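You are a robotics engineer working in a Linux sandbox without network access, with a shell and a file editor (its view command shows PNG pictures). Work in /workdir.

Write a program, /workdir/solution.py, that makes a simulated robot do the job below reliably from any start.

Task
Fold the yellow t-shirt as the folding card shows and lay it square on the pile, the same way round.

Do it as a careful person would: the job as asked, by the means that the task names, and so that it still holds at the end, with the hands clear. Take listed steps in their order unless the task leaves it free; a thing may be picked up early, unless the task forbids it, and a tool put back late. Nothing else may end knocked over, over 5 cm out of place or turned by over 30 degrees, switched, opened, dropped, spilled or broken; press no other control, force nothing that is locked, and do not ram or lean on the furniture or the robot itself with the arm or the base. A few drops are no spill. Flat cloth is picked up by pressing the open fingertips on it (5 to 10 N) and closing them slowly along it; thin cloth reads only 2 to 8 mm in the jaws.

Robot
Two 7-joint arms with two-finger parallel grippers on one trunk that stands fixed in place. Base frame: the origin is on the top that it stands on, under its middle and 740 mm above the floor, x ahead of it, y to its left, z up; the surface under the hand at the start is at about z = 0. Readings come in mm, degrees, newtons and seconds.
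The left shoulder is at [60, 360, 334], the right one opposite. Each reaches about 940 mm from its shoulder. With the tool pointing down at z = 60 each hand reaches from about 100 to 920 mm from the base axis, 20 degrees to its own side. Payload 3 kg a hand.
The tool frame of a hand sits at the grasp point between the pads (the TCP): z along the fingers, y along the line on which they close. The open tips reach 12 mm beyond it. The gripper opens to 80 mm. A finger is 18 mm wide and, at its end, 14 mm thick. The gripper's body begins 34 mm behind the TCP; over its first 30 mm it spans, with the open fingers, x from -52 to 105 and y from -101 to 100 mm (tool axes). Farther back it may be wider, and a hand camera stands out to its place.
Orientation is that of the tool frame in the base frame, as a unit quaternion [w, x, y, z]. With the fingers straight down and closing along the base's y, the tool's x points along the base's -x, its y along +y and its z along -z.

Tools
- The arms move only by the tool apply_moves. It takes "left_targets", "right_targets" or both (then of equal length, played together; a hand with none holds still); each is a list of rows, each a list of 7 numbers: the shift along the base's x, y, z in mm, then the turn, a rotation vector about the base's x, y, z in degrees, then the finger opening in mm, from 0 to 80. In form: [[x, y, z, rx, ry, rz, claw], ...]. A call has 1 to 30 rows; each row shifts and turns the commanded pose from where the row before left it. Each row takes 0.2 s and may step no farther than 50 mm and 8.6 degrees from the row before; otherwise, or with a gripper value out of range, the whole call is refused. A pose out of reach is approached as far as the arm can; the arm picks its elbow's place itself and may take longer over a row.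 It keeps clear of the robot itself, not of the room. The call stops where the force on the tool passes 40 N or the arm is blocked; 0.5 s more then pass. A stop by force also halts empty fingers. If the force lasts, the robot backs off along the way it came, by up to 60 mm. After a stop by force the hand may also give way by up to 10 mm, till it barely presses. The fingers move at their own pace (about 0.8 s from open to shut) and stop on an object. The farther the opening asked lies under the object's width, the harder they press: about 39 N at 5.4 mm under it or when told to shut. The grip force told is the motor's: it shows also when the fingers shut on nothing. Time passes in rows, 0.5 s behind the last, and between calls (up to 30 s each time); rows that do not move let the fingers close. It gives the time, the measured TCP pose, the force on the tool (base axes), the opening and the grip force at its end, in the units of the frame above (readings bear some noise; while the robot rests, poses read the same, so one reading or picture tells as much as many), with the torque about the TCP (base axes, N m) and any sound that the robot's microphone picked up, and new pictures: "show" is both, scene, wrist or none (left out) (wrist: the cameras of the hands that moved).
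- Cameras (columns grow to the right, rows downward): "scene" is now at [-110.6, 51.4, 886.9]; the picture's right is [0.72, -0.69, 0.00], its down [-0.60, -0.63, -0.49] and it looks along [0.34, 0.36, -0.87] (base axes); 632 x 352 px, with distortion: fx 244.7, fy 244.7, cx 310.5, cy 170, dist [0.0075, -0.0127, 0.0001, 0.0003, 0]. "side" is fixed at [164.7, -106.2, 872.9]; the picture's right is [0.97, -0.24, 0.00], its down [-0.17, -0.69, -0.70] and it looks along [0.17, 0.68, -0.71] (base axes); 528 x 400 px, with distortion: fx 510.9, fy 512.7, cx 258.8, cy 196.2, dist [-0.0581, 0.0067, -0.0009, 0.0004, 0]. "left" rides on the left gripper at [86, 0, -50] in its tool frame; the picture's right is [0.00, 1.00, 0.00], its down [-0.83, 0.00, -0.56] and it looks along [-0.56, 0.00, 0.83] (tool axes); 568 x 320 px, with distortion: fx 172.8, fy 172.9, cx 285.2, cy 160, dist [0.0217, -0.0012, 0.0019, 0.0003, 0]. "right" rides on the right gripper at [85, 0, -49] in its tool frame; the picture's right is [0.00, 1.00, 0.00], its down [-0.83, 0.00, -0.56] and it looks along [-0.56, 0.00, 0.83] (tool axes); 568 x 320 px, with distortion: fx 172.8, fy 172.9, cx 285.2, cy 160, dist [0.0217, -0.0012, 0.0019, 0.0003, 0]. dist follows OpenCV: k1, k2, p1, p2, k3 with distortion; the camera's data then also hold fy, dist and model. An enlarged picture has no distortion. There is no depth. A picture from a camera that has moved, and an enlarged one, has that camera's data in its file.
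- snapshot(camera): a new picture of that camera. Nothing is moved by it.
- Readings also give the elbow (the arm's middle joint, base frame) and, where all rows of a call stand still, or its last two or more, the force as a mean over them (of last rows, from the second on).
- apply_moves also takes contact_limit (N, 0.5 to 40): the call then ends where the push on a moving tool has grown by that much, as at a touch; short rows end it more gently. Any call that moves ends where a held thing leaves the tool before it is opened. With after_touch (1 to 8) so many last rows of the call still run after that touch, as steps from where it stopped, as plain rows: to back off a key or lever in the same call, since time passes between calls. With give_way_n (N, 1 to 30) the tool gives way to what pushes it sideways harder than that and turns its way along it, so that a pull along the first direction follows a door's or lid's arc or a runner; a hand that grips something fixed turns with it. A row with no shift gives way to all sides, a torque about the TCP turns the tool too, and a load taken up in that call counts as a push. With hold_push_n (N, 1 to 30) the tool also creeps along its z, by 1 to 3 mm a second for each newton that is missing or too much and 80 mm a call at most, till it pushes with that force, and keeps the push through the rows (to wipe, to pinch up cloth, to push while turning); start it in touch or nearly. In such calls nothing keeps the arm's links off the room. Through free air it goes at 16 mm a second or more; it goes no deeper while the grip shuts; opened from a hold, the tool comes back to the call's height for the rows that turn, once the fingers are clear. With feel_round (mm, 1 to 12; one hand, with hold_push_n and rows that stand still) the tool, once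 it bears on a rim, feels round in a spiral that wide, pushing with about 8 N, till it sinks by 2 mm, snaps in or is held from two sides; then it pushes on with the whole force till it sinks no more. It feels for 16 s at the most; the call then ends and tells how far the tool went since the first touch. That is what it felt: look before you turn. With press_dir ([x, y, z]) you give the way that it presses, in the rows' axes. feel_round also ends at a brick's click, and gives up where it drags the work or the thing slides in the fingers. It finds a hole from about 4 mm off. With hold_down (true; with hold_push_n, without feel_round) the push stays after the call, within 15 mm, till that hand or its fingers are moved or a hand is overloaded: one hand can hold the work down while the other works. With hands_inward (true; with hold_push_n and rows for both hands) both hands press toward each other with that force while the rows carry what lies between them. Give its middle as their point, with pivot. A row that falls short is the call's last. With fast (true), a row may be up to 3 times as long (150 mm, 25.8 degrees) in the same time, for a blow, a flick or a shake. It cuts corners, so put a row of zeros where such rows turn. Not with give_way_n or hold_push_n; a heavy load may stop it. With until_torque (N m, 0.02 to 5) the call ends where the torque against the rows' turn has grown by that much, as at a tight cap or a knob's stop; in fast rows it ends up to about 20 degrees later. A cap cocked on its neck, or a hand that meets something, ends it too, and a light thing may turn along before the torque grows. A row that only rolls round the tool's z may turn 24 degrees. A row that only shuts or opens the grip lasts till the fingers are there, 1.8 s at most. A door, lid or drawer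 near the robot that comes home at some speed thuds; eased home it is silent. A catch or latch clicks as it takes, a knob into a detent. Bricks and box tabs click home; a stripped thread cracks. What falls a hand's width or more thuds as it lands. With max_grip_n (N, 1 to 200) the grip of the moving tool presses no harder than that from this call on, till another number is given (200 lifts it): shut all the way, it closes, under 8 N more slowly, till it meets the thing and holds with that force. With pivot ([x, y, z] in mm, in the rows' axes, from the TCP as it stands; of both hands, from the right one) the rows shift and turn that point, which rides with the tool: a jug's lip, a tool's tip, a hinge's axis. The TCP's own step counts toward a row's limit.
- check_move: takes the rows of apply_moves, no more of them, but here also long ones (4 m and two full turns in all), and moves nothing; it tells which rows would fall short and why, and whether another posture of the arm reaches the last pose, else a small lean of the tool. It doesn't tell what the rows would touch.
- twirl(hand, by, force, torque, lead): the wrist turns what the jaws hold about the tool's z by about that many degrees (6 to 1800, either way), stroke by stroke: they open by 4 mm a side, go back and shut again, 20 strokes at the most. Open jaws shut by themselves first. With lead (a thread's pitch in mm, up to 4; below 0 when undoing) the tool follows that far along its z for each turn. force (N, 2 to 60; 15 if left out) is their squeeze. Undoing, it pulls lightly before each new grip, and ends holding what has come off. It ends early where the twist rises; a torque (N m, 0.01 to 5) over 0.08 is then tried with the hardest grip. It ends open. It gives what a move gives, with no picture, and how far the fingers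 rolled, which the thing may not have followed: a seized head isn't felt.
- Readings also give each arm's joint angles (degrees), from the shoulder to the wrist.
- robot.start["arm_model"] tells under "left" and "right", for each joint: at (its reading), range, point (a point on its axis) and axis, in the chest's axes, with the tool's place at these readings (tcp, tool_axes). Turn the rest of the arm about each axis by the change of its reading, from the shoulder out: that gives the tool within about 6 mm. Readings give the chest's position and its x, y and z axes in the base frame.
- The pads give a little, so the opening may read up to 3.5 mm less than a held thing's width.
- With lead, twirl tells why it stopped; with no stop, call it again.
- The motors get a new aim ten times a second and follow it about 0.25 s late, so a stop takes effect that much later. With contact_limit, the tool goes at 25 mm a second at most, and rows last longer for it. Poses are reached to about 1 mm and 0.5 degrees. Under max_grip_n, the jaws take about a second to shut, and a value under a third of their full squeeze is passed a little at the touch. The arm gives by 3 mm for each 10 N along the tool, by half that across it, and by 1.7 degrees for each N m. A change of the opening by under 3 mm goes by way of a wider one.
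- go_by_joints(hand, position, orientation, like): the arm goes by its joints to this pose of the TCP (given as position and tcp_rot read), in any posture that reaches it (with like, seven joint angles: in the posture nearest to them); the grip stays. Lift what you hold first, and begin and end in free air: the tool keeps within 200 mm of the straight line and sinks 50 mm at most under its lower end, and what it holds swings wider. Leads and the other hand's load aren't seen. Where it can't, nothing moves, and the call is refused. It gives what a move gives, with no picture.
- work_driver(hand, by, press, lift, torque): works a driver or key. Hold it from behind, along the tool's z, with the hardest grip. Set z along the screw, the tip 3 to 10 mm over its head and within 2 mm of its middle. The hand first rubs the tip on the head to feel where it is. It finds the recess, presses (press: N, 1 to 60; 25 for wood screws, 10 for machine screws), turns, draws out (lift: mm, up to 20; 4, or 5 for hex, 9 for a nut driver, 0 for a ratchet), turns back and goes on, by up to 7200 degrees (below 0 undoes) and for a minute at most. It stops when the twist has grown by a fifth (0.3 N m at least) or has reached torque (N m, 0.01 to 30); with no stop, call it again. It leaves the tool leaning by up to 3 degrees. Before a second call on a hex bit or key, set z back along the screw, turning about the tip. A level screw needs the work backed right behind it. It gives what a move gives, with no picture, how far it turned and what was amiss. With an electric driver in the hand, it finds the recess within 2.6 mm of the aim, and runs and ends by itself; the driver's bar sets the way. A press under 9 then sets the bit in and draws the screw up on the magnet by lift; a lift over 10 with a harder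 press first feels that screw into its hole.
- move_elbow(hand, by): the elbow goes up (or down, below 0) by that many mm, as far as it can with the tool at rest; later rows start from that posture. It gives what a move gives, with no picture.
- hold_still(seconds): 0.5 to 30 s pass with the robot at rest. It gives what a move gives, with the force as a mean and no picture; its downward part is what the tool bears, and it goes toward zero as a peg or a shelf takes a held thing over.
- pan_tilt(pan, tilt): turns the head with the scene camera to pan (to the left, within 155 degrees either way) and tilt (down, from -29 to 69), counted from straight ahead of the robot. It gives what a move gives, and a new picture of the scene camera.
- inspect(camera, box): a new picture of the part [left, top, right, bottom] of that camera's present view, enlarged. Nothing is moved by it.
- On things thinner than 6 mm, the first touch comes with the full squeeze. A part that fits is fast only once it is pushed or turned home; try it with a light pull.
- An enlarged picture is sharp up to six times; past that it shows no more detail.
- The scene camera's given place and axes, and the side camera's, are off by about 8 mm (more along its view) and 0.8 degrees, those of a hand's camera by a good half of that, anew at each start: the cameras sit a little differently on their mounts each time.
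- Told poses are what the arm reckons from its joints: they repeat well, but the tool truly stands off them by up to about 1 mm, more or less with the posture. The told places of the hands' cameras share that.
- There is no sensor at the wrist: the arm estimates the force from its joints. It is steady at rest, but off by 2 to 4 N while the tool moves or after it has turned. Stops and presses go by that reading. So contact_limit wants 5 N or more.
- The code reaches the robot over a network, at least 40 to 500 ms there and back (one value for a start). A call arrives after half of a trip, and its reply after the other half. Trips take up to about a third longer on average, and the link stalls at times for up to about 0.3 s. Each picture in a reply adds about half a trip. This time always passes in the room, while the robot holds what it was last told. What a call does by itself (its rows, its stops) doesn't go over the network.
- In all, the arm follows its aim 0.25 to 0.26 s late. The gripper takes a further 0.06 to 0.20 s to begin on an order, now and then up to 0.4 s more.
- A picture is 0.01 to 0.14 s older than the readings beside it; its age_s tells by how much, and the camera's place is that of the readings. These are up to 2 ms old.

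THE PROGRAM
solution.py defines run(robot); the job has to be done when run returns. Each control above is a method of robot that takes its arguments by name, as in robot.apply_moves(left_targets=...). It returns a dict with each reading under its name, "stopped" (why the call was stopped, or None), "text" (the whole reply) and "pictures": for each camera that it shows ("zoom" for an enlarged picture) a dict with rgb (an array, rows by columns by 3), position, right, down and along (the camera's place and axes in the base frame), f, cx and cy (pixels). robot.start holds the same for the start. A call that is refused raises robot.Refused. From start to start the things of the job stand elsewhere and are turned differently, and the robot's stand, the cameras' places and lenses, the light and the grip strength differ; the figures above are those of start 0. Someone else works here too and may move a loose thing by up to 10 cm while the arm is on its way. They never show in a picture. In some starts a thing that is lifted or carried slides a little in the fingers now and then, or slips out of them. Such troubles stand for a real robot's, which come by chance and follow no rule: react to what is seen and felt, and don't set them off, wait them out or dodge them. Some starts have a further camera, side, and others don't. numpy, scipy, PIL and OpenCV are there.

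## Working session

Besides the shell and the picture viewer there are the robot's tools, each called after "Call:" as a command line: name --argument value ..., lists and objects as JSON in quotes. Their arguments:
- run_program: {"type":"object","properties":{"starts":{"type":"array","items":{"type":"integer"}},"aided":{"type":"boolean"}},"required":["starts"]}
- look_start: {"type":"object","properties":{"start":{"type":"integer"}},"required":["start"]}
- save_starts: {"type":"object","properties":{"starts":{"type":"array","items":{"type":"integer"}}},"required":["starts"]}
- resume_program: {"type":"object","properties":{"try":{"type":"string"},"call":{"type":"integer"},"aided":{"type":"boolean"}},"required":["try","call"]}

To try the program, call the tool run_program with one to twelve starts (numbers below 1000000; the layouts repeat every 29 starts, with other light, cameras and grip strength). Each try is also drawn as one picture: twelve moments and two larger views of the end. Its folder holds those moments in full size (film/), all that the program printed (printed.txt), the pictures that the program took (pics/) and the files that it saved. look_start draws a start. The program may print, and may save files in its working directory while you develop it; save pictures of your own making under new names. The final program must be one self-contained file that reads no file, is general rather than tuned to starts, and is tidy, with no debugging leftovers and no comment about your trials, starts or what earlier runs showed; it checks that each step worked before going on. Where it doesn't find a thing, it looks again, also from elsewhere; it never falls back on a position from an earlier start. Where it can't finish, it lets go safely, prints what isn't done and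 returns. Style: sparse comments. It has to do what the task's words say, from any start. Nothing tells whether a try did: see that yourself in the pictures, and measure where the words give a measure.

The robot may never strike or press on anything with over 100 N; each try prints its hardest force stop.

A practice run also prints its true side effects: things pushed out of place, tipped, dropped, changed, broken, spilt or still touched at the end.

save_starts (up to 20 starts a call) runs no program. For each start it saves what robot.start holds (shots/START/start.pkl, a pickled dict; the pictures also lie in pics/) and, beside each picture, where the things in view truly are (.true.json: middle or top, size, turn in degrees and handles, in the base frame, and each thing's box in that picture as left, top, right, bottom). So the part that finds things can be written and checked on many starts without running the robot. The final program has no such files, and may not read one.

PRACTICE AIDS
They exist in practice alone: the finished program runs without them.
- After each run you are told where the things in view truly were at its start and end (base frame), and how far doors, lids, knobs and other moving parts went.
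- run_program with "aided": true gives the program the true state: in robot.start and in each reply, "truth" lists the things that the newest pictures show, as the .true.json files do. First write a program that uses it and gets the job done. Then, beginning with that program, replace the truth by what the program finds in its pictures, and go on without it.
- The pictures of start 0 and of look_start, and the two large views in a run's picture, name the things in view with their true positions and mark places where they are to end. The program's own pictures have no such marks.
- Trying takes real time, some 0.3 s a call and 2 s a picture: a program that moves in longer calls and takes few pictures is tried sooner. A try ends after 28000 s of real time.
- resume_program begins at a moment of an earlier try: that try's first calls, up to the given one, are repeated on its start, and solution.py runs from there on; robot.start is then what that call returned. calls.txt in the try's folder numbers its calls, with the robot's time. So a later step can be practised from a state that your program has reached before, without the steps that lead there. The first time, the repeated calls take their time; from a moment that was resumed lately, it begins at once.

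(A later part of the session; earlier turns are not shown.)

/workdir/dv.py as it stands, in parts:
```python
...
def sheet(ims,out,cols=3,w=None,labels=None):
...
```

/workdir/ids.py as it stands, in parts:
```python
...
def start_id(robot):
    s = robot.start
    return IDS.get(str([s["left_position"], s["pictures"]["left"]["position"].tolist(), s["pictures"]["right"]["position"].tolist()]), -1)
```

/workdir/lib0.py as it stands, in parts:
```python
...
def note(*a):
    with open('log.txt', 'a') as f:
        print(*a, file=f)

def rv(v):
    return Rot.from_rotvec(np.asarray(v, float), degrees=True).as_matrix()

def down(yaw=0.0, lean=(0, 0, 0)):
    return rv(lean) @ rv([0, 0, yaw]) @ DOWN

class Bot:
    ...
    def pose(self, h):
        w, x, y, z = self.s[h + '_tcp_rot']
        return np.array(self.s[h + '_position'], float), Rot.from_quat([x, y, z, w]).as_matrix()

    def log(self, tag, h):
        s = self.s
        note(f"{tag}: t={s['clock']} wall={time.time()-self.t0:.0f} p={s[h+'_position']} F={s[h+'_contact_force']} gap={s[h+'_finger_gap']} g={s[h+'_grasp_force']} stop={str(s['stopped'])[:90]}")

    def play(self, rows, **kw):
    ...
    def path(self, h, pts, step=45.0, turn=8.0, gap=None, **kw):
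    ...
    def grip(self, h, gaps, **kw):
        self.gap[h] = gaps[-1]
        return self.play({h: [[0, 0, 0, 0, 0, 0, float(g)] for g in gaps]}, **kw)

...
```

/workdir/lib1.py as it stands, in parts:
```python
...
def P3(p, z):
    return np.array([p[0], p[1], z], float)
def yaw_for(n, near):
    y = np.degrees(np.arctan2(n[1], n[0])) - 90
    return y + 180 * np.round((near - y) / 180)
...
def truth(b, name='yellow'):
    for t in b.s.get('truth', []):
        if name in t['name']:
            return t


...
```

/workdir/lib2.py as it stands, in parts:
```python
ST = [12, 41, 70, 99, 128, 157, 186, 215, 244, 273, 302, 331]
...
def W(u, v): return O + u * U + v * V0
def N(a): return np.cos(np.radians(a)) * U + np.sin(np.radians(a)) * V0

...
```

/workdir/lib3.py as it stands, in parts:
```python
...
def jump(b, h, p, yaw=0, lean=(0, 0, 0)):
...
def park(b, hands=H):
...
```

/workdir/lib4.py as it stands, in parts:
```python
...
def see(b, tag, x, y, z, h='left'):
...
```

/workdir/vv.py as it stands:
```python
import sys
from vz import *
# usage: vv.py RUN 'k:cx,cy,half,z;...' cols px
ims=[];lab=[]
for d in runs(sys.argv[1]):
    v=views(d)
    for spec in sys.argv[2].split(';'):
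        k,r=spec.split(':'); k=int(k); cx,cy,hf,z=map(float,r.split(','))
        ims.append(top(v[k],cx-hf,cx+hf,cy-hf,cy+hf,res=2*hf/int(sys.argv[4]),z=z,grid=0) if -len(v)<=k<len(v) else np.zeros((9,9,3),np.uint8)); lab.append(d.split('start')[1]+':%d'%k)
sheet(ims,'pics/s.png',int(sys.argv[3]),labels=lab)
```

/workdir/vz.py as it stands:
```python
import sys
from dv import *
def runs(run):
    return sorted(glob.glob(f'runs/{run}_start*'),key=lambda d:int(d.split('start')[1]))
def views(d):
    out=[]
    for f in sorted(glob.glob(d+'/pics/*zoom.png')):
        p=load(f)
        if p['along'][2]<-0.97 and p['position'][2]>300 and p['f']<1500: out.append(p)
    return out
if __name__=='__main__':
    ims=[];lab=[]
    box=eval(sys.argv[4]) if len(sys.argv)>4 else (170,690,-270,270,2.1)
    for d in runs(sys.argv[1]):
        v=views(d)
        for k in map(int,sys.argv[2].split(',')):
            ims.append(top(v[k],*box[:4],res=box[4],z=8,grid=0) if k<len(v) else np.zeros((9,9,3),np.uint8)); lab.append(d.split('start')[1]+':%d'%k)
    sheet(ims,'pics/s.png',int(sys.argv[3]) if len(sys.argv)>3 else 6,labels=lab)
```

View /workdir/pics/s.png

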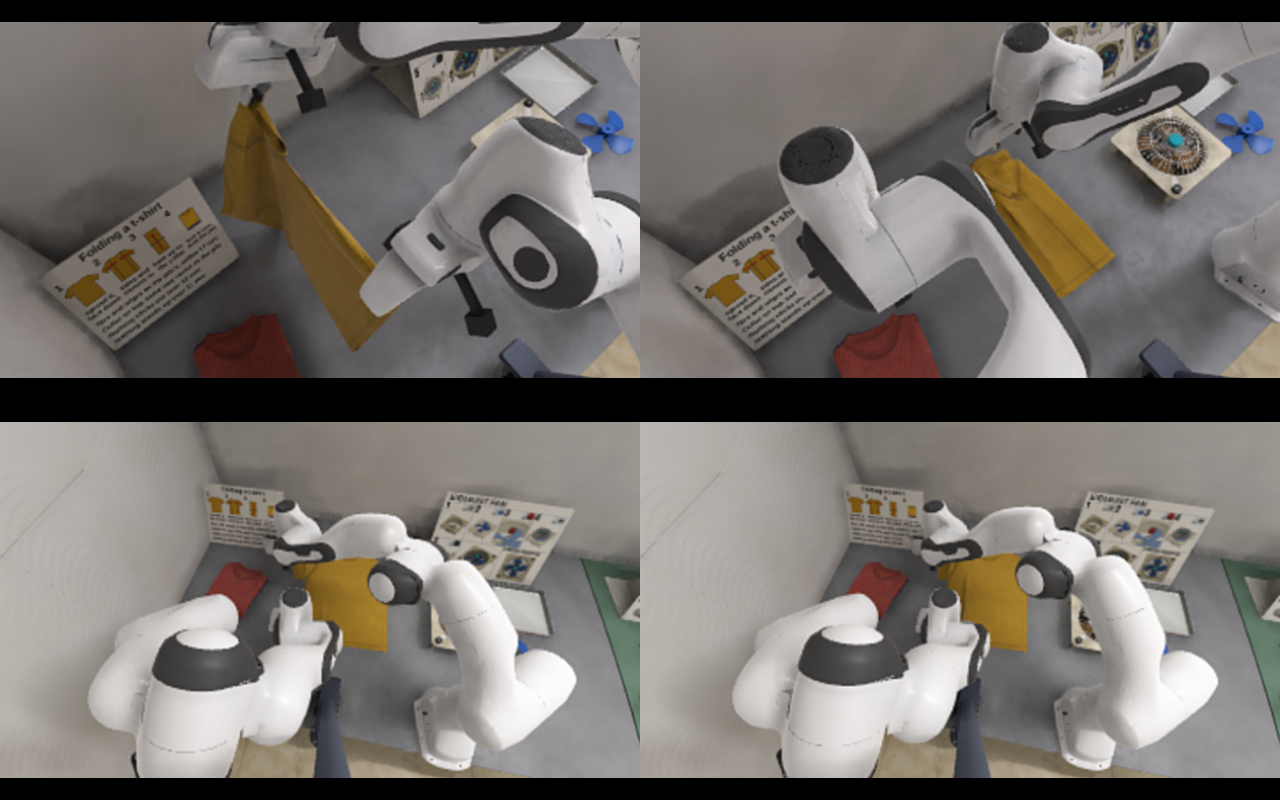

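```bash
cd /workdir; python3 - <<'E'
from dv import *
ims=[];lab=[]
for s in (128,157,186):
    for f in sorted(glob.glob(f'runs/014_start{s}/pics/*scene.png'))[1:2]+sorted(glob.glob(f'runs/014_start{s}/film/*'))[5:9]:
        im=np.array(Image.open(f).convert('RGB')); ims.append(im); lab.append(f[9:])
sheet(ims,'pics/s.png',5,w=384,labels=lab)
E
```

```text
(no output)
```

View /workdir/pics/s.png

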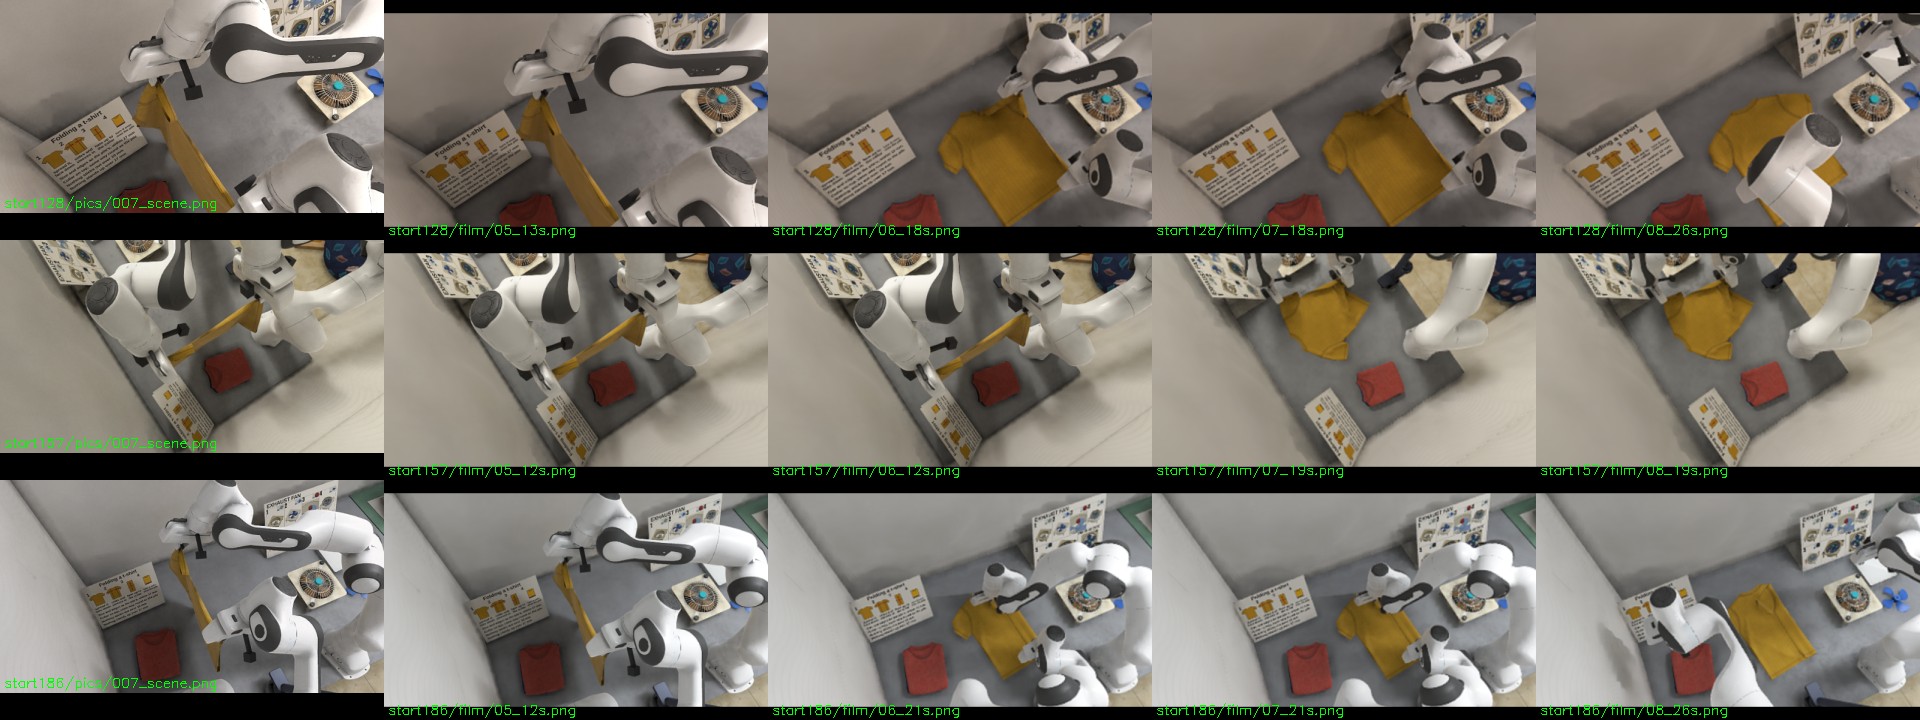

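```bash
cd /workdir; cat > e14.py <<'E'

STY = {'A': dict(k=3, slide=1, f=7, out=4, lean=0), 'B': dict(k=9, slide=1, f=7, out=4, lean=0), 'C': dict(k=9, slide=0, f=7, out=4, lean=0),
       'D': dict(k=3, slide=1, f=12, out=4, lean=0), 'E': dict(k=9, slide=0, f=7, out=-8, lean=0), 'F': dict(k=3, slide=1, f=7, out=4, lean=6)}
def one(b, h, e, n, name, depth, yaw0=0):
    s = STY[name]; gap = depth + s['out']
    C = e + n * (gap / 2 - depth); R = rv(np.array([-n[1], n[0], 0]) * s['lean']) @ down(yaw_for(n, yaw0))
    b.gap[h] = gap
    b.path(h, [(P3(C, 64), R), (P3(C, 19), None)])
    b.grip(h, [gap] * 3, hold_push_n=s['f'])
    z0 = b.pose(h)[0][2]; f0 = b.s[h + '_contact_force'][2]; t0 = b.s['clock']
    k = s['k']
    b.play({h: [[*(-n * gap / 2 / k * s['slide']), 0, 0, 0, 0, gap * (1 - (i + 1) / k)] for i in range(k)] + [[0] * 7] * 2}, hold_push_n=s['f'])
    b.gap[h] = 0; t1 = b.s['clock']; g1 = b.s[h + '_finger_gap']
    p = b.pose(h)[0]
    b.play({h: [[0, 0, 10, 0, 0, 0, 0]] + [[0] * 7]})
    note('P', name, depth, h, g1, b.s[h + '_finger_gap'], b.s[h + '_grasp_force'], z0, f0, round(t1 - t0, 1))
    b.play({h: [[*(n * 8), 0, 0, 0, 0, 30], [*(n * 8), 0, 0, 0, 0, 40], [0, 0, 40, 0, 0, 0, 40]]})

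def run(robot):
    global O, U, V0
    b = Bot(robot)
    i = ST.index(start_id(robot))
    park(b)
    names = list(STY); j = i
    jump(b, 'left', P3(W(18, 150), 200))
    one(b, 'left', W(18, 166), V0, names[i % 6], 34)
    park(b)
    for h, sg in (('right', 1), ('left', -1)):
        jump(b, h, P3(W(140, 150 * sg), 200))
        for u, v, a in ([(85, 166, 90), (155, 166, 90), (225, 166, 90), (343, 250, 90)] if sg > 0 else [(18, 166, 90), (85, 166, 90), (155, 166, 90), (225, 166, 90)]) + [(424, 103, 21), (0, 60, 180)]:
            r = b.r.inspect(camera=h, box=[0, 0, 568, 320]); b.s['truth'] = r.get('truth'); t = truth(b)
            if t: d = np.array(t['centre'][:2]) - [436, 0]
            else: d = np.zeros(2)
            j += 1
            one(b, h, W(u, v * sg) + d, N(a * sg), names[j % 6], 30, 0 if a == 90 else -90 * S[h] * -1)
        park(b)
    see(b, 'end', 500, 0, 3)
E
cat lib0.py ids.py lib1.py lib2.py lib3.py lib4.py e14.py > solution.py; python3 -c "import solution"
```

```text
(no output)
```

Call:
run_program --starts '[12,41,70,99,128,157,186,215,244,273,302,331]' --aided true

```text
start 12: the program ran to its end; ended at 152 s after 93 calls; force stops 0; side effects: none; picture: runs/020_start12/film.png
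truly, at the start (base frame, mm): yellow t-shirt middle [436.0, 0.0, 2.0], its own corners (two of the hem, then the upper outer ends) [[193.0, 150.0, 2.0], [217.0, -182.0, 2.0], [568.0, -243.0, 3.0], [533.0, 260.0, 3.0]], the middle of its top edge [639.0, 15.0, 2.0], 100% lying open; folding card middle [642.0, 457.0, 107.0], turned -88.0 degrees; leaflet middle [689.0, -500.0, 133.0], turned -90.0 degrees; small wire guard middle [350.0, -410.0, 77.0], turned -90.0 degrees; folded red t-shirt middle [342.0, 416.0, 31.0], turned -102.0 degrees; black thumb nut middle [436.0, -496.0, 70.0], turned -90.0 degrees; spinner nut middle [350.0, -410.0, 61.0], turned -90.0 degrees; folded blue t-shirt middle [351.0, 415.0, 10.0], turned -105.0 degrees; cracked propeller middle [350.0, -410.0, 40.0], turned -70.0 degrees; exhaust fan middle [350.0, -410.0, 37.0], turned -90.0 degrees; black thumb nut middle [264.0, -324.0, 70.0], turned -90.0 degrees
truly, at the end (base frame, mm): yellow t-shirt middle [421.0, 10.0, 3.0], its own corners (two of the hem, then the upper outer ends) [[183.0, 145.0, 2.0], [221.0, -174.0, 2.0], [551.0, -224.0, 1.0], [508.0, 264.0, 1.0]], the middle of its top edge [618.0, 28.0, 2.0], 99% lying open; small wire guard middle [350.0, -410.0, 77.0], turned -90.0 degrees; spinner nut middle [350.0, -410.0, 61.0], turned -90.0 degrees; black thumb nut middle [436.0, -496.0, 70.0], turned -90.0 degrees; black thumb nut middle [264.0, -324.0, 70.0], turned -90.0 degrees; cracked propeller middle [350.0, -410.0, 40.0], turned -70.0 degrees; exhaust fan middle [350.0, -410.0, 37.0], turned -90.0 degrees; leaflet middle [689.0, -500.0, 133.0], turned -90.0 degrees

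start 41: the program ran to its end; ended at 141 s after 93 calls; force stops 0; side effects: none; picture: runs/020_start41/film.png
truly, at the start (base frame, mm): yellow t-shirt middle [436.0, 0.0, 2.0], its own corners (two of the hem, then the upper outer ends) [[193.0, 150.0, 2.0], [217.0, -182.0, 2.0], [568.0, -243.0, 3.0], [533.0, 260.0, 3.0]], the middle of its top edge [639.0, 15.0, 2.0], 100% lying open; leaflet middle [689.0, -500.0, 133.0], turned -90.0 degrees; folding card middle [642.0, 457.0, 107.0], turned -88.0 degrees; black thumb nut middle [436.0, -496.0, 70.0], turned -90.0 degrees; small wire guard middle [350.0, -410.0, 77.0], turned -90.0 degrees; folded red t-shirt middle [342.0, 416.0, 31.0], turned -102.0 degrees; cracked propeller middle [350.0, -410.0, 40.0], turned -70.0 degrees; exhaust fan middle [350.0, -410.0, 37.0], turned -90.0 degrees; folded blue t-shirt middle [351.0, 415.0, 10.0], turned -105.0 degrees; black thumb nut middle [264.0, -324.0, 70.0], turned -90.0 degrees
truly, at the end (base frame, mm): yellow t-shirt middle [421.0, 7.0, 3.0], its own corners (two of the hem, then the upper outer ends) [[186.0, 153.0, 2.0], [212.0, -177.0, 3.0], [536.0, -231.0, 1.0], [514.0, 251.0, 4.0]], the middle of its top edge [621.0, 20.0, 2.0], 100% lying open; small wire guard middle [350.0, -410.0, 77.0], turned -90.0 degrees; spinner nut middle [350.0, -410.0, 61.0], turned -90.0 degrees; black thumb nut middle [436.0, -496.0, 70.0], turned -90.0 degrees; black thumb nut middle [264.0, -324.0, 70.0], turned -90.0 degrees; cracked propeller middle [350.0, -410.0, 40.0], turned -70.0 degrees; exhaust fan middle [350.0, -410.0, 37.0], turned -90.0 degrees; leaflet middle [689.0, -500.0, 133.0], turned -90.0 degrees

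start 70: the program ran to its end; ended at 165 s after 93 calls; force stops 0; side effects: none; picture: runs/020_start70/film.png
truly, at the start (base frame, mm): yellow t-shirt middle [436.0, 1.0, 2.0], its own corners (two of the hem, then the upper outer ends) [[193.0, 150.0, 2.0], [217.0, -182.0, 2.0], [568.0, -243.0, 3.0], [533.0, 260.0, 3.0]], the middle of its top edge [639.0, 15.0, 2.0], 100% lying open; folding card middle [642.0, 457.0, 107.0], turned -88.0 degrees; small wire guard middle [350.0, -410.0, 77.0], turned -90.0 degrees; leaflet middle [689.0, -500.0, 133.0], turned -90.0 degrees; black thumb nut middle [436.0, -496.0, 70.0], turned -90.0 degrees; cracked propeller middle [350.0, -410.0, 40.0], turned -70.0 degrees; exhaust fan middle [350.0, -410.0, 37.0], turned -90.0 degrees; black thumb nut middle [264.0, -324.0, 70.0], turned -90.0 degrees; folded red t-shirt middle [341.0, 416.0, 31.0], turned -102.0 degrees; folded blue t-shirt middle [351.0, 415.0, 10.0], turned -105.0 degrees
truly, at the end (base frame, mm): yellow t-shirt middle [417.0, 10.0, 3.0], its own corners (two of the hem, then the upper outer ends) [[180.0, 157.0, 2.0], [203.0, -171.0, 2.0], [535.0, -228.0, 1.0], [513.0, 254.0, 3.0]], the middle of its top edge [617.0, 19.0, 2.0], 100% lying open; small wire guard middle [350.0, -410.0, 77.0], turned -90.0 degrees; spinner nut middle [350.0, -410.0, 61.0], turned -90.0 degrees; black thumb nut middle [436.0, -496.0, 70.0], turned -90.0 degrees; black thumb nut middle [264.0, -324.0, 70.0], turned -90.0 degrees; cracked propeller middle [350.0, -410.0, 40.0], turned -70.0 degrees; exhaust fan middle [350.0, -410.0, 37.0], turned -90.0 degrees; leaflet middle [689.0, -500.0, 133.0], turned -90.0 degrees

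start 99: the program ran to its end; ended at 150 s after 93 calls; force stops 0; side effects: none; picture: runs/020_start99/film.png
truly, at the start (base frame, mm): yellow t-shirt middle [436.0, 0.0, 2.0], its own corners (two of the hem, then the upper outer ends) [[193.0, 150.0, 2.0], [217.0, -182.0, 2.0], [568.0, -243.0, 3.0], [533.0, 260.0, 3.0]], the middle of its top edge [639.0, 15.0, 2.0], 100% lying open; folding card middle [642.0, 457.0, 107.0], turned -88.0 degrees; leaflet middle [689.0, -500.0, 133.0], turned -90.0 degrees; small wire guard middle [350.0, -410.0, 77.0], turned -90.0 degrees; black thumb nut middle [436.0, -496.0, 70.0], turned -90.0 degrees; cracked propeller middle [350.0, -410.0, 40.0], turned -70.0 degrees; exhaust fan middle [350.0, -410.0, 37.0], turned -90.0 degrees; black thumb nut middle [264.0, -324.0, 70.0], turned -90.0 degrees; folded red t-shirt middle [342.0, 416.0, 31.0], turned -102.0 degrees; folded blue t-shirt middle [351.0, 415.0, 10.0], turned -105.0 degrees
truly, at the end (base frame, mm): yellow t-shirt middle [442.0, 6.0, 3.0], its own corners (two of the hem, then the upper outer ends) [[203.0, 150.0, 2.0], [225.0, -171.0, 3.0], [563.0, -231.0, 1.0], [532.0, 247.0, 8.0]], the middle of its top edge [644.0, 17.0, 2.0], 100% lying open; small wire guard middle [350.0, -410.0, 77.0], turned -90.0 degrees; spinner nut middle [350.0, -410.0, 61.0], turned -90.0 degrees; black thumb nut middle [436.0, -496.0, 70.0], turned -90.0 degrees; black thumb nut middle [264.0, -324.0, 70.0], turned -90.0 degrees; cracked propeller middle [350.0, -410.0, 40.0], turned -70.0 degrees; exhaust fan middle [350.0, -410.0, 37.0], turned -90.0 degrees; leaflet middle [689.0, -500.0, 133.0], turned -90.0 degrees

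start 128: the program ran to its end; ended at 185 s after 93 calls; force stops 0; side effects: none; picture: runs/020_start128/film.png
truly, at the start (base frame, mm): yellow t-shirt middle [436.0, 0.0, 2.0], its own corners (two of the hem, then the upper outer ends) [[193.0, 150.0, 2.0], [217.0, -182.0, 2.0], [568.0, -243.0, 3.0], [533.0, 260.0, 3.0]], the middle of its top edge [639.0, 15.0, 2.0], 100% lying open; leaflet middle [689.0, -500.0, 133.0], turned -90.0 degrees; folding card middle [642.0, 457.0, 107.0], turned -88.0 degrees; black thumb nut middle [436.0, -496.0, 70.0], turned -90.0 degrees; small wire guard middle [350.0, -410.0, 77.0], turned -90.0 degrees; spinner nut middle [350.0, -410.0, 61.0], turned -90.0 degrees; cracked propeller middle [350.0, -410.0, 40.0], turned -70.0 degrees; exhaust fan middle [350.0, -410.0, 37.0], turned -90.0 degrees; folded red t-shirt middle [342.0, 416.0, 31.0], turned -102.0 degrees; folded blue t-shirt middle [351.0, 415.0, 10.0], turned -105.0 degrees; black thumb nut middle [264.0, -324.0, 70.0], turned -90.0 degrees
truly, at the end (base frame, mm): yellow t-shirt middle [430.0, 1.0, 3.0], its own corners (two of the hem, then the upper outer ends) [[192.0, 146.0, 2.0], [217.0, -173.0, 6.0], [557.0, -235.0, 1.0], [525.0, 248.0, 1.0]], the middle of its top edge [632.0, 13.0, 2.0], 100% lying open; small wire guard middle [350.0, -410.0, 77.0], turned -90.0 degrees; spinner nut middle [350.0, -410.0, 61.0], turned -90.0 degrees; black thumb nut middle [436.0, -496.0, 70.0], turned -90.0 degrees; black thumb nut middle [264.0, -324.0, 70.0], turned -90.0 degrees; cracked propeller middle [350.0, -410.0, 40.0], turned -70.0 degrees; exhaust fan middle [350.0, -410.0, 37.0], turned -90.0 degrees; leaflet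 middle [689.0, -500.0, 133.0], turned -90.0 degrees

start 157: the program ran to its end; ended at 152 s after 93 calls; force stops 0; side effects: none; picture: runs/020_start157/film.png
truly, at the start (base frame, mm): yellow t-shirt middle [436.0, 0.0, 2.0], its own corners (two of the hem, then the upper outer ends) [[193.0, 150.0, 2.0], [217.0, -182.0, 2.0], [568.0, -243.0, 3.0], [533.0, 260.0, 3.0]], the middle of its top edge [639.0, 15.0, 2.0], 100% lying open; leaflet middle [689.0, -500.0, 133.0], turned -90.0 degrees; folding card middle [642.0, 457.0, 107.0], turned -88.0 degrees; folded red t-shirt middle [342.0, 416.0, 31.0], turned -102.0 degrees; folded blue t-shirt middle [351.0, 415.0, 10.0], turned -105.0 degrees; small wire guard middle [350.0, -410.0, 77.0], turned -90.0 degrees; cracked propeller middle [350.0, -410.0, 40.0], turned -70.0 degrees; exhaust fan middle [350.0, -410.0, 37.0], turned -90.0 degrees; black thumb nut middle [264.0, -324.0, 70.0], turned -90.0 degrees
truly, at the end (base frame, mm): yellow t-shirt middle [447.0, 2.0, 3.0], its own corners (two of the hem, then the upper outer ends) [[210.0, 139.0, 2.0], [235.0, -176.0, 4.0], [564.0, -232.0, 1.0], [537.0, 254.0, 1.0]], the middle of its top edge [648.0, 17.0, 2.0], 100% lying open; small wire guard middle [350.0, -410.0, 77.0], turned -90.0 degrees; spinner nut middle [350.0, -410.0, 61.0], turned -90.0 degrees; black thumb nut middle [436.0, -496.0, 70.0], turned -90.0 degrees; black thumb nut middle [264.0, -324.0, 70.0], turned -90.0 degrees; cracked propeller middle [350.0, -410.0, 40.0], turned -70.0 degrees; exhaust fan middle [350.0, -410.0, 37.0], turned -90.0 degrees; leaflet middle [689.0, -500.0, 133.0], turned -90.0 degrees

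start 186: the program ran to its end; ended at 145 s after 93 calls; force stops 0; side effects: none; picture: runs/020_start186/film.png
truly, at the start (base frame, mm): yellow t-shirt middle [436.0, 0.0, 2.0], its own corners (two of the hem, then the upper outer ends) [[193.0, 150.0, 2.0], [217.0, -182.0, 2.0], [568.0, -243.0, 3.0], [533.0, 260.0, 3.0]], the middle of its top edge [639.0, 15.0, 2.0], 100% lying open; folding card middle [642.0, 457.0, 107.0], turned -88.0 degrees; small wire guard middle [350.0, -410.0, 77.0], turned -90.0 degrees; black thumb nut middle [264.0, -324.0, 70.0], turned -90.0 degrees; cracked propeller middle [350.0, -410.0, 40.0], turned -70.0 degrees; black thumb nut middle [436.0, -496.0, 70.0], turned -90.0 degrees; exhaust fan middle [350.0, -410.0, 37.0], turned -90.0 degrees; folded red t-shirt middle [342.0, 416.0, 31.0], turned -102.0 degrees; folded blue t-shirt middle [351.0, 415.0, 10.0], turned -105.0 degrees; leaflet middle [689.0, -500.0, 133.0], turned -90.0 degrees
truly, at the end (base frame, mm): yellow t-shirt middle [424.0, 2.0, 3.0], its own corners (two of the hem, then the upper outer ends) [[184.0, 137.0, 2.0], [220.0, -185.0, 2.0], [553.0, -233.0, 1.0], [510.0, 256.0, 1.0]], the middle of its top edge [622.0, 23.0, 2.0], 100% lying open; small wire guard middle [350.0, -410.0, 77.0], turned -90.0 degrees; spinner nut middle [350.0, -410.0, 61.0], turned -90.0 degrees; black thumb nut middle [436.0, -496.0, 70.0], turned -90.0 degrees; black thumb nut middle [264.0, -324.0, 70.0], turned -90.0 degrees; cracked propeller middle [350.0, -410.0, 40.0], turned -70.0 degrees; exhaust fan middle [350.0, -410.0, 37.0], turned -90.0 degrees; leaflet middle [689.0, -500.0, 133.0], turned -90.0 degrees

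start 215: the program ran to its end; ended at 152 s after 93 calls; force stops 0; side effects: none; picture: runs/020_start215/film.png
truly, at the start (base frame, mm): yellow t-shirt middle [436.0, 1.0, 2.0], its own corners (two of the hem, then the upper outer ends) [[193.0, 150.0, 2.0], [217.0, -182.0, 2.0], [568.0, -243.0, 3.0], [533.0, 260.0, 3.0]], the middle of its top edge [639.0, 15.0, 2.0], 100% lying open; folding card middle [642.0, 457.0, 107.0], turned -88.0 degrees; small wire guard middle [350.0, -410.0, 77.0], turned -90.0 degrees; black thumb nut middle [436.0, -496.0, 70.0], turned -90.0 degrees; leaflet middle [689.0, -500.0, 133.0], turned -90.0 degrees; cracked propeller middle [350.0, -410.0, 40.0], turned -70.0 degrees; exhaust fan middle [350.0, -410.0, 37.0], turned -90.0 degrees; black thumb nut middle [264.0, -324.0, 70.0], turned -90.0 degrees; folded red t-shirt middle [341.0, 416.0, 31.0], turned -102.0 degrees; folded blue t-shirt middle [351.0, 415.0, 10.0], turned -105.0 degrees
truly, at the end (base frame, mm): yellow t-shirt middle [428.0, 5.0, 3.0], its own corners (two of the hem, then the upper outer ends) [[193.0, 149.0, 2.0], [219.0, -180.0, 2.0], [551.0, -229.0, 1.0], [519.0, 251.0, 1.0]], the middle of its top edge [628.0, 17.0, 2.0], 99% lying open; small wire guard middle [350.0, -410.0, 77.0], turned -90.0 degrees; spinner nut middle [350.0, -410.0, 61.0], turned -90.0 degrees; black thumb nut middle [436.0, -496.0, 70.0], turned -90.0 degrees; black thumb nut middle [264.0, -324.0, 70.0], turned -90.0 degrees; cracked propeller middle [350.0, -410.0, 40.0], turned -70.0 degrees; exhaust fan middle [350.0, -410.0, 37.0], turned -90.0 degrees; leaflet middle [689.0, -500.0, 133.0], turned -90.0 degrees

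start 244: the program ran to its end; ended at 146 s after 93 calls; force stops 0; side effects: none; picture: runs/020_start244/film.png
truly, at the start (base frame, mm): yellow t-shirt middle [436.0, 0.0, 2.0], its own corners (two of the hem, then the upper outer ends) [[193.0, 150.0, 2.0], [217.0, -182.0, 2.0], [568.0, -243.0, 3.0], [533.0, 260.0, 3.0]], the middle of its top edge [639.0, 15.0, 2.0], 100% lying open; folding card middle [642.0, 457.0, 107.0], turned -88.0 degrees; small wire guard middle [350.0, -410.0, 77.0], turned -90.0 degrees; spinner nut middle [350.0, -410.0, 61.0], turned -90.0 degrees; black thumb nut middle [264.0, -324.0, 70.0], turned -90.0 degrees; folded red t-shirt middle [342.0, 416.0, 31.0], turned -102.0 degrees; cracked propeller middle [350.0, -410.0, 40.0], turned -70.0 degrees; exhaust fan middle [350.0, -410.0, 37.0], turned -90.0 degrees; black thumb nut middle [436.0, -496.0, 70.0], turned -90.0 degrees; folded blue t-shirt middle [351.0, 415.0, 10.0], turned -105.0 degrees; leaflet middle [689.0, -500.0, 133.0], turned -90.0 degrees
truly, at the end (base frame, mm): yellow t-shirt middle [417.0, 9.0, 3.0], its own corners (two of the hem, then the upper outer ends) [[183.0, 159.0, 2.0], [202.0, -164.0, 9.0], [530.0, -231.0, 1.0], [517.0, 252.0, 3.0]], the middle of its top edge [617.0, 16.0, 2.0], 100% lying open; small wire guard middle [350.0, -410.0, 77.0], turned -90.0 degrees; spinner nut middle [350.0, -410.0, 61.0], turned -90.0 degrees; black thumb nut middle [436.0, -496.0, 70.0], turned -90.0 degrees; black thumb nut middle [264.0, -324.0, 70.0], turned -90.0 degrees; cracked propeller middle [350.0, -410.0, 40.0], turned -70.0 degrees; exhaust fan middle [350.0, -410.0, 37.0], turned -90.0 degrees; leaflet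 middle [689.0, -500.0, 133.0], turned -90.0 degrees

start 273: the program ran to its end; ended at 157 s after 93 calls; force stops 0; side effects: none; picture: runs/020_start273/film.png
truly, at the start (base frame, mm): yellow t-shirt middle [436.0, 0.0, 2.0], its own corners (two of the hem, then the upper outer ends) [[193.0, 150.0, 2.0], [217.0, -182.0, 2.0], [568.0, -243.0, 3.0], [533.0, 260.0, 3.0]], the middle of its top edge [639.0, 15.0, 2.0], 100% lying open; small wire guard middle [350.0, -410.0, 77.0], turned -90.0 degrees; folding card middle [642.0, 457.0, 107.0], turned -88.0 degrees; black thumb nut middle [436.0, -496.0, 70.0], turned -90.0 degrees; leaflet middle [689.0, -500.0, 133.0], turned -90.0 degrees; cracked propeller middle [350.0, -410.0, 40.0], turned -70.0 degrees; exhaust fan middle [350.0, -410.0, 37.0], turned -90.0 degrees; black thumb nut middle [264.0, -324.0, 70.0], turned -90.0 degrees; folded red t-shirt middle [342.0, 416.0, 31.0], turned -102.0 degrees; folded blue t-shirt middle [351.0, 415.0, 10.0], turned -105.0 degrees
truly, at the end (base frame, mm): yellow t-shirt middle [438.0, 3.0, 3.0], its own corners (two of the hem, then the upper outer ends) [[201.0, 142.0, 3.0], [220.0, -162.0, 3.0], [558.0, -235.0, 1.0], [536.0, 251.0, 1.0]], the middle of its top edge [639.0, 14.0, 2.0], 99% lying open; small wire guard middle [350.0, -410.0, 77.0], turned -90.0 degrees; spinner nut middle [350.0, -410.0, 61.0], turned -90.0 degrees; black thumb nut middle [436.0, -496.0, 70.0], turned -90.0 degrees; black thumb nut middle [264.0, -324.0, 70.0], turned -90.0 degrees; cracked propeller middle [350.0, -410.0, 40.0], turned -70.0 degrees; exhaust fan middle [350.0, -410.0, 37.0], turned -90.0 degrees; leaflet middle [689.0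, -500.0, 133.0], turned -90.0 degrees

start 302: the program ran to its end; ended at 165 s after 93 calls; force stops 0; side effects: none; picture: runs/020_start302/film.png
truly, at the start (base frame, mm): yellow t-shirt middle [436.0, 0.0, 2.0], its own corners (two of the hem, then the upper outer ends) [[193.0, 150.0, 2.0], [217.0, -182.0, 2.0], [568.0, -243.0, 3.0], [533.0, 260.0, 3.0]], the middle of its top edge [639.0, 15.0, 2.0], 100% lying open; leaflet middle [689.0, -500.0, 133.0], turned -90.0 degrees; black thumb nut middle [436.0, -496.0, 70.0], turned -90.0 degrees; small wire guard middle [350.0, -410.0, 77.0], turned -90.0 degrees; folding card middle [642.0, 457.0, 107.0], turned -88.0 degrees; cracked propeller middle [350.0, -410.0, 40.0], turned -70.0 degrees; exhaust fan middle [350.0, -410.0, 37.0], turned -90.0 degrees; black thumb nut middle [264.0, -324.0, 70.0], turned -90.0 degrees; folded red t-shirt middle [342.0, 416.0, 31.0], turned -102.0 degrees; folded blue t-shirt middle [351.0, 415.0, 10.0], turned -105.0 degrees; scrap tray middle [472.0, -650.0, 13.0], turned -90.0 degrees
truly, at the end (base frame, mm): yellow t-shirt middle [424.0, 5.0, 3.0], its own corners (two of the hem, then the upper outer ends) [[186.0, 149.0, 2.0], [208.0, -169.0, 3.0], [549.0, -233.0, 1.0], [519.0, 249.0, 6.0]], the middle of its top edge [623.0, 15.0, 2.0], 100% lying open; small wire guard middle [350.0, -410.0, 77.0], turned -90.0 degrees; spinner nut middle [350.0, -410.0, 61.0], turned -90.0 degrees; black thumb nut middle [436.0, -496.0, 70.0], turned -90.0 degrees; black thumb nut middle [264.0, -324.0, 70.0], turned -90.0 degrees; cracked propeller middle [350.0, -410.0, 40.0], turned -70.0 degrees; exhaust fan middle [350.0, -410.0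, 37.0], turned -90.0 degrees; leaflet middle [689.0, -500.0, 133.0], turned -90.0 degrees

start 331: the program ran to its end; ended at 168 s after 93 calls; force stops 0; side effects: none; picture: runs/020_start331/film.png
truly, at the start (base frame, mm): yellow t-shirt middle [436.0, 0.0, 2.0], its own corners (two of the hem, then the upper outer ends) [[193.0, 150.0, 2.0], [217.0, -182.0, 2.0], [568.0, -243.0, 3.0], [533.0, 260.0, 3.0]], the middle of its top edge [639.0, 15.0, 2.0], 100% lying open; leaflet middle [689.0, -500.0, 133.0], turned -90.0 degrees; folding card middle [642.0, 457.0, 107.0], turned -88.0 degrees; black thumb nut middle [436.0, -496.0, 70.0], turned -90.0 degrees; small wire guard middle [350.0, -410.0, 77.0], turned -90.0 degrees; cracked propeller middle [350.0, -410.0, 40.0], turned -70.0 degrees; exhaust fan middle [350.0, -410.0, 37.0], turned -90.0 degrees; folded red t-shirt middle [342.0, 416.0, 31.0], turned -102.0 degrees; folded blue t-shirt middle [351.0, 415.0, 10.0], turned -105.0 degrees; black thumb nut middle [264.0, -324.0, 70.0], turned -90.0 degrees
truly, at the end (base frame, mm): yellow t-shirt middle [441.0, 1.0, 3.0], its own corners (two of the hem, then the upper outer ends) [[205.0, 140.0, 9.0], [236.0, -177.0, 9.0], [561.0, -232.0, 1.0], [529.0, 254.0, 1.0]], the middle of its top edge [642.0, 18.0, 2.0], 99% lying open; small wire guard middle [350.0, -410.0, 77.0], turned -90.0 degrees; spinner nut middle [350.0, -410.0, 61.0], turned -90.0 degrees; black thumb nut middle [436.0, -496.0, 70.0], turned -90.0 degrees; black thumb nut middle [264.0, -324.0, 70.0], turned -90.0 degrees; cracked propeller middle [350.0, -410.0, 40.0], turned -70.0 degrees; exhaust fan middle [350.0, -410.0, 37.0], turned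 -90.0 degrees; leaflet middle [689.0, -500.0, 133.0], turned -90.0 degrees
```

```bash
cd /workdir; python3 - <<'E'
from vz import *
import collections
by=collections.defaultdict(list)
for d in runs('020'):
    L=[l.split() for l in open(d+'/log.txt') if l.startswith('P ')]
    print(d[14:].ljust(4),' '.join(f'{l[1]}{float(l[5]):4.1f}' for l in L), L[0][6:], open(d+'/log.txt').read().count('!!'))
    for l in L: by[l[1]].append(float(l[5]))
for k,v in sorted(by.items()): print(k,len(v),(np.array(v)<1.2).sum(),(np.array(v)<2.5).sum(),np.median(v))
E
python3 vv.py 020 '-1:430,0,280,4' 6 300
```

```text
12   A 4.5 B 2.2 C 2.2 D 2.5 E 0.0 F 1.5 A 3.0 B 3.2 C 2.2 D 2.8 E 3.2 F 2.5 A 0.0 ['4.0', '14.5', '6.0', '1.6'] 4
41   B 0.0 C 3.8 D 2.9 E 2.2 F 1.9 A 2.9 B 3.8 C 0.0 D 3.8 E 3.8 F 2.2 A 0.0 B 0.0 ['0.1', '17.3', '3.1', '2.8'] 4
70   C 3.7 D 4.4 E 0.0 F 2.3 A 2.6 B 2.4 C 3.6 D 0.1 E 2.9 F 2.4 A 2.8 B 3.6 C 0.0 ['30.6', '14.6', '4.7', '4.0'] 4
99   D 3.8 E 0.0 F 4.1 A 2.0 B 1.4 C 2.6 D 4.6 E 0.0 F 4.9 A 4.3 B 3.8 C 2.0 D 4.1 ['32.6', '14.9', '4.7', '1.6'] 2
128  E 2.5 F 2.5 A 2.7 B 2.7 C 0.0 D 2.7 E 0.0 F 2.5 A 2.7 B 2.5 C 2.7 D 2.5 E 0.0 ['18.1', '15.0', '3.0', '8.3'] 3
157  F 3.6 A 3.1 B 2.4 C 3.1 D 0.0 E 0.0 F 2.9 A 2.9 B 2.6 C 2.9 D 2.9 E 0.0 F 0.0 ['21.7', '15.6', '6.5', '1.6'] 4
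186  A 0.0 B 3.5 C 2.6 D 2.6 E 0.0 F 1.3 A 3.2 B 3.5 C 2.9 D 3.2 E 3.8 F 0.0 A 0.0 ['31.7', '17.1', '1.9', '1.6'] 4
215  B 5.1 C 2.5 D 3.0 E 2.3 F 1.8 A 2.8 B 3.9 C 0.0 D 3.7 E 2.8 F 3.0 A 2.5 B 0.0 ['5.6', '15.4', '2.3', '2.8'] 4
244  C 3.9 D 4.7 E 0.0 F 2.6 A 3.1 B 3.6 C 2.1 D 1.8 E 0.0 F 2.6 A 2.6 B 3.9 C 0.0 ['32.9', '15.3', '2.8', '4.4'] 4
273  D 3.9 E 1.6 F 3.1 A 3.4 B 0.0 C 2.6 D 2.9 E 1.6 F 2.9 A 3.1 B 2.6 C 3.1 D 3.1 ['4.5', '13.9', '19.8', '1.7'] 2
302  E 4.6 F 3.3 A 3.1 B 3.5 C 0.0 D 2.9 E 2.6 F 3.5 A 2.6 B 2.4 C 2.4 D 2.6 E 0.0 ['20.7', '15.2', '6.0', '3.2'] 5
331  F 3.4 A 2.7 B 2.7 C 3.1 D 1.4 E 2.0 F 3.1 A 4.1 B 2.7 C 2.4 D 3.4 E 0.0 F 0.0 ['20.8', '15.7', '8.7', '2.4'] 4
A 26 4 5 2.8
B 26 4 9 2.7
C 26 6 12 2.55
D 26 2 4 2.9
E 26 13 18 0.8
F 26 3 10 2.55
```

View /workdir/pics/s.png

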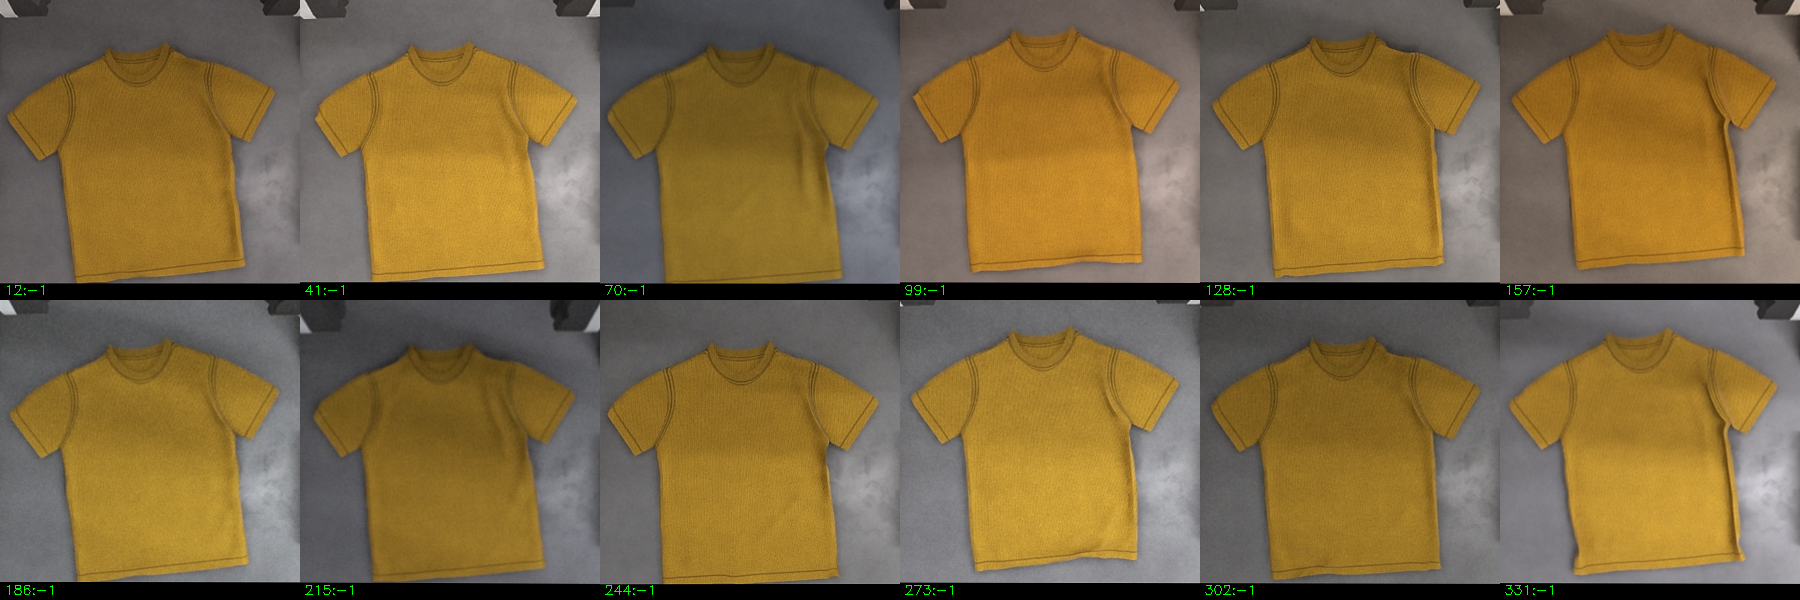

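```bash
cd /workdir; python3 - <<'E'
from vz import *
rows=[]
for d in runs('020'):
    L=[l.split() for l in open(d+'/log.txt') if l.startswith('P ')]
    for k,l in enumerate(L[:-1]):
        if l[1]!='E': rows.append((d[14:],k,l[1],float(l[4]),float(l[5]),float(l[7]),float(l[8])))
for r in rows:
    if r[4]<2: print(r)
z=np.array([r[5] for r in rows]); g=np.array([r[4] for r in rows])
for a,b in ((0,14),(14,14.5),(14.5,15),(15,15.5),(15.5,16),(16,17),(17,30)):
    m=(z>=a)&(z<b); print(a,b,m.sum(),(g[m]<1.2).sum(),g[m].mean() if m.any() else 0)
E
grep -h '!!' runs/020_start12/log.txt | cut -c1-200
```

```text
('12', 5, 'F', 3.2, 1.5, 15.1, 8.4)
('41', 0, 'B', 0.0, 0.0, 17.3, 3.1)
('41', 4, 'F', 2.9, 1.9, 15.4, 7.6)
('41', 7, 'C', 0.0, 0.0, 14.6, 3.0)
('41', 11, 'A', 1.9, 0.0, 15.4, 3.5)
('70', 7, 'D', 0.1, 0.1, 14.0, 12.0)
('99', 4, 'B', 1.4, 1.4, 14.4, 6.3)
('128', 4, 'C', 0.0, 0.0, 15.4, 3.1)
('157', 4, 'D', 0.0, 0.0, 13.6, 11.0)
('186', 0, 'A', 0.0, 0.0, 17.1, 1.9)
('186', 5, 'F', 3.8, 1.3, 15.1, 9.6)
('186', 11, 'F', 0.0, 0.0, 17.0, 3.9)
('215', 4, 'F', 2.1, 1.8, 15.4, 7.3)
('215', 7, 'C', 0.0, 0.0, 15.1, 2.7)
('244', 7, 'D', 2.1, 1.8, 14.3, 9.3)
('273', 4, 'B', 0.0, 0.0, 14.0, 6.3)
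('302', 4, 'C', 1.8, 0.0, 14.6, 6.9)
('331', 4, 'D', 1.4, 1.4, 14.1, 11.4)
0 14 5 1 2.7199999999999998
14 14.5 35 2 2.6742857142857144
14.5 15 37 2 2.8648648648648654
15 15.5 27 3 2.7333333333333325
15.5 16 9 0 3.0
16 17 3 0 2.6666666666666665
17 30 4 3 0.525
   !! 88.7 ["right hand out of reach, approached as far as the arm can: row 4 (row 4: the arm would meet the robot's body; short by 5.0 mm and 0.0 degrees)"] [-24.9, 364.0, 648.9] [-101.1, -227.9, 586
   !! 137.2 ["left hand out of reach, approached as far as the arm can: row 9 (row 9: the arm would meet the robot's body; short by 10.0 mm and 1.0 degrees)"] [-74.0, 152.9, 548.9] [-25.1, -365.0, 649
   !! 142.0 ["left hand out of reach, approached as far as the arm can: row 3 (row 3: the arm would meet the robot's body; short by 34.0 mm and 0.0 degrees)"] [-81.0, 158.2, 547.9] [-25.1, -365.0, 649
   !! 143.3 ["left hand out of reach, approached as far as the arm can: row 1 (row 1: the arm would meet the robot's body; short by 35.0 mm and 0.0 degrees)"] [-80.9, 158.8, 549.0] [-25.1, -365.0, 649
```

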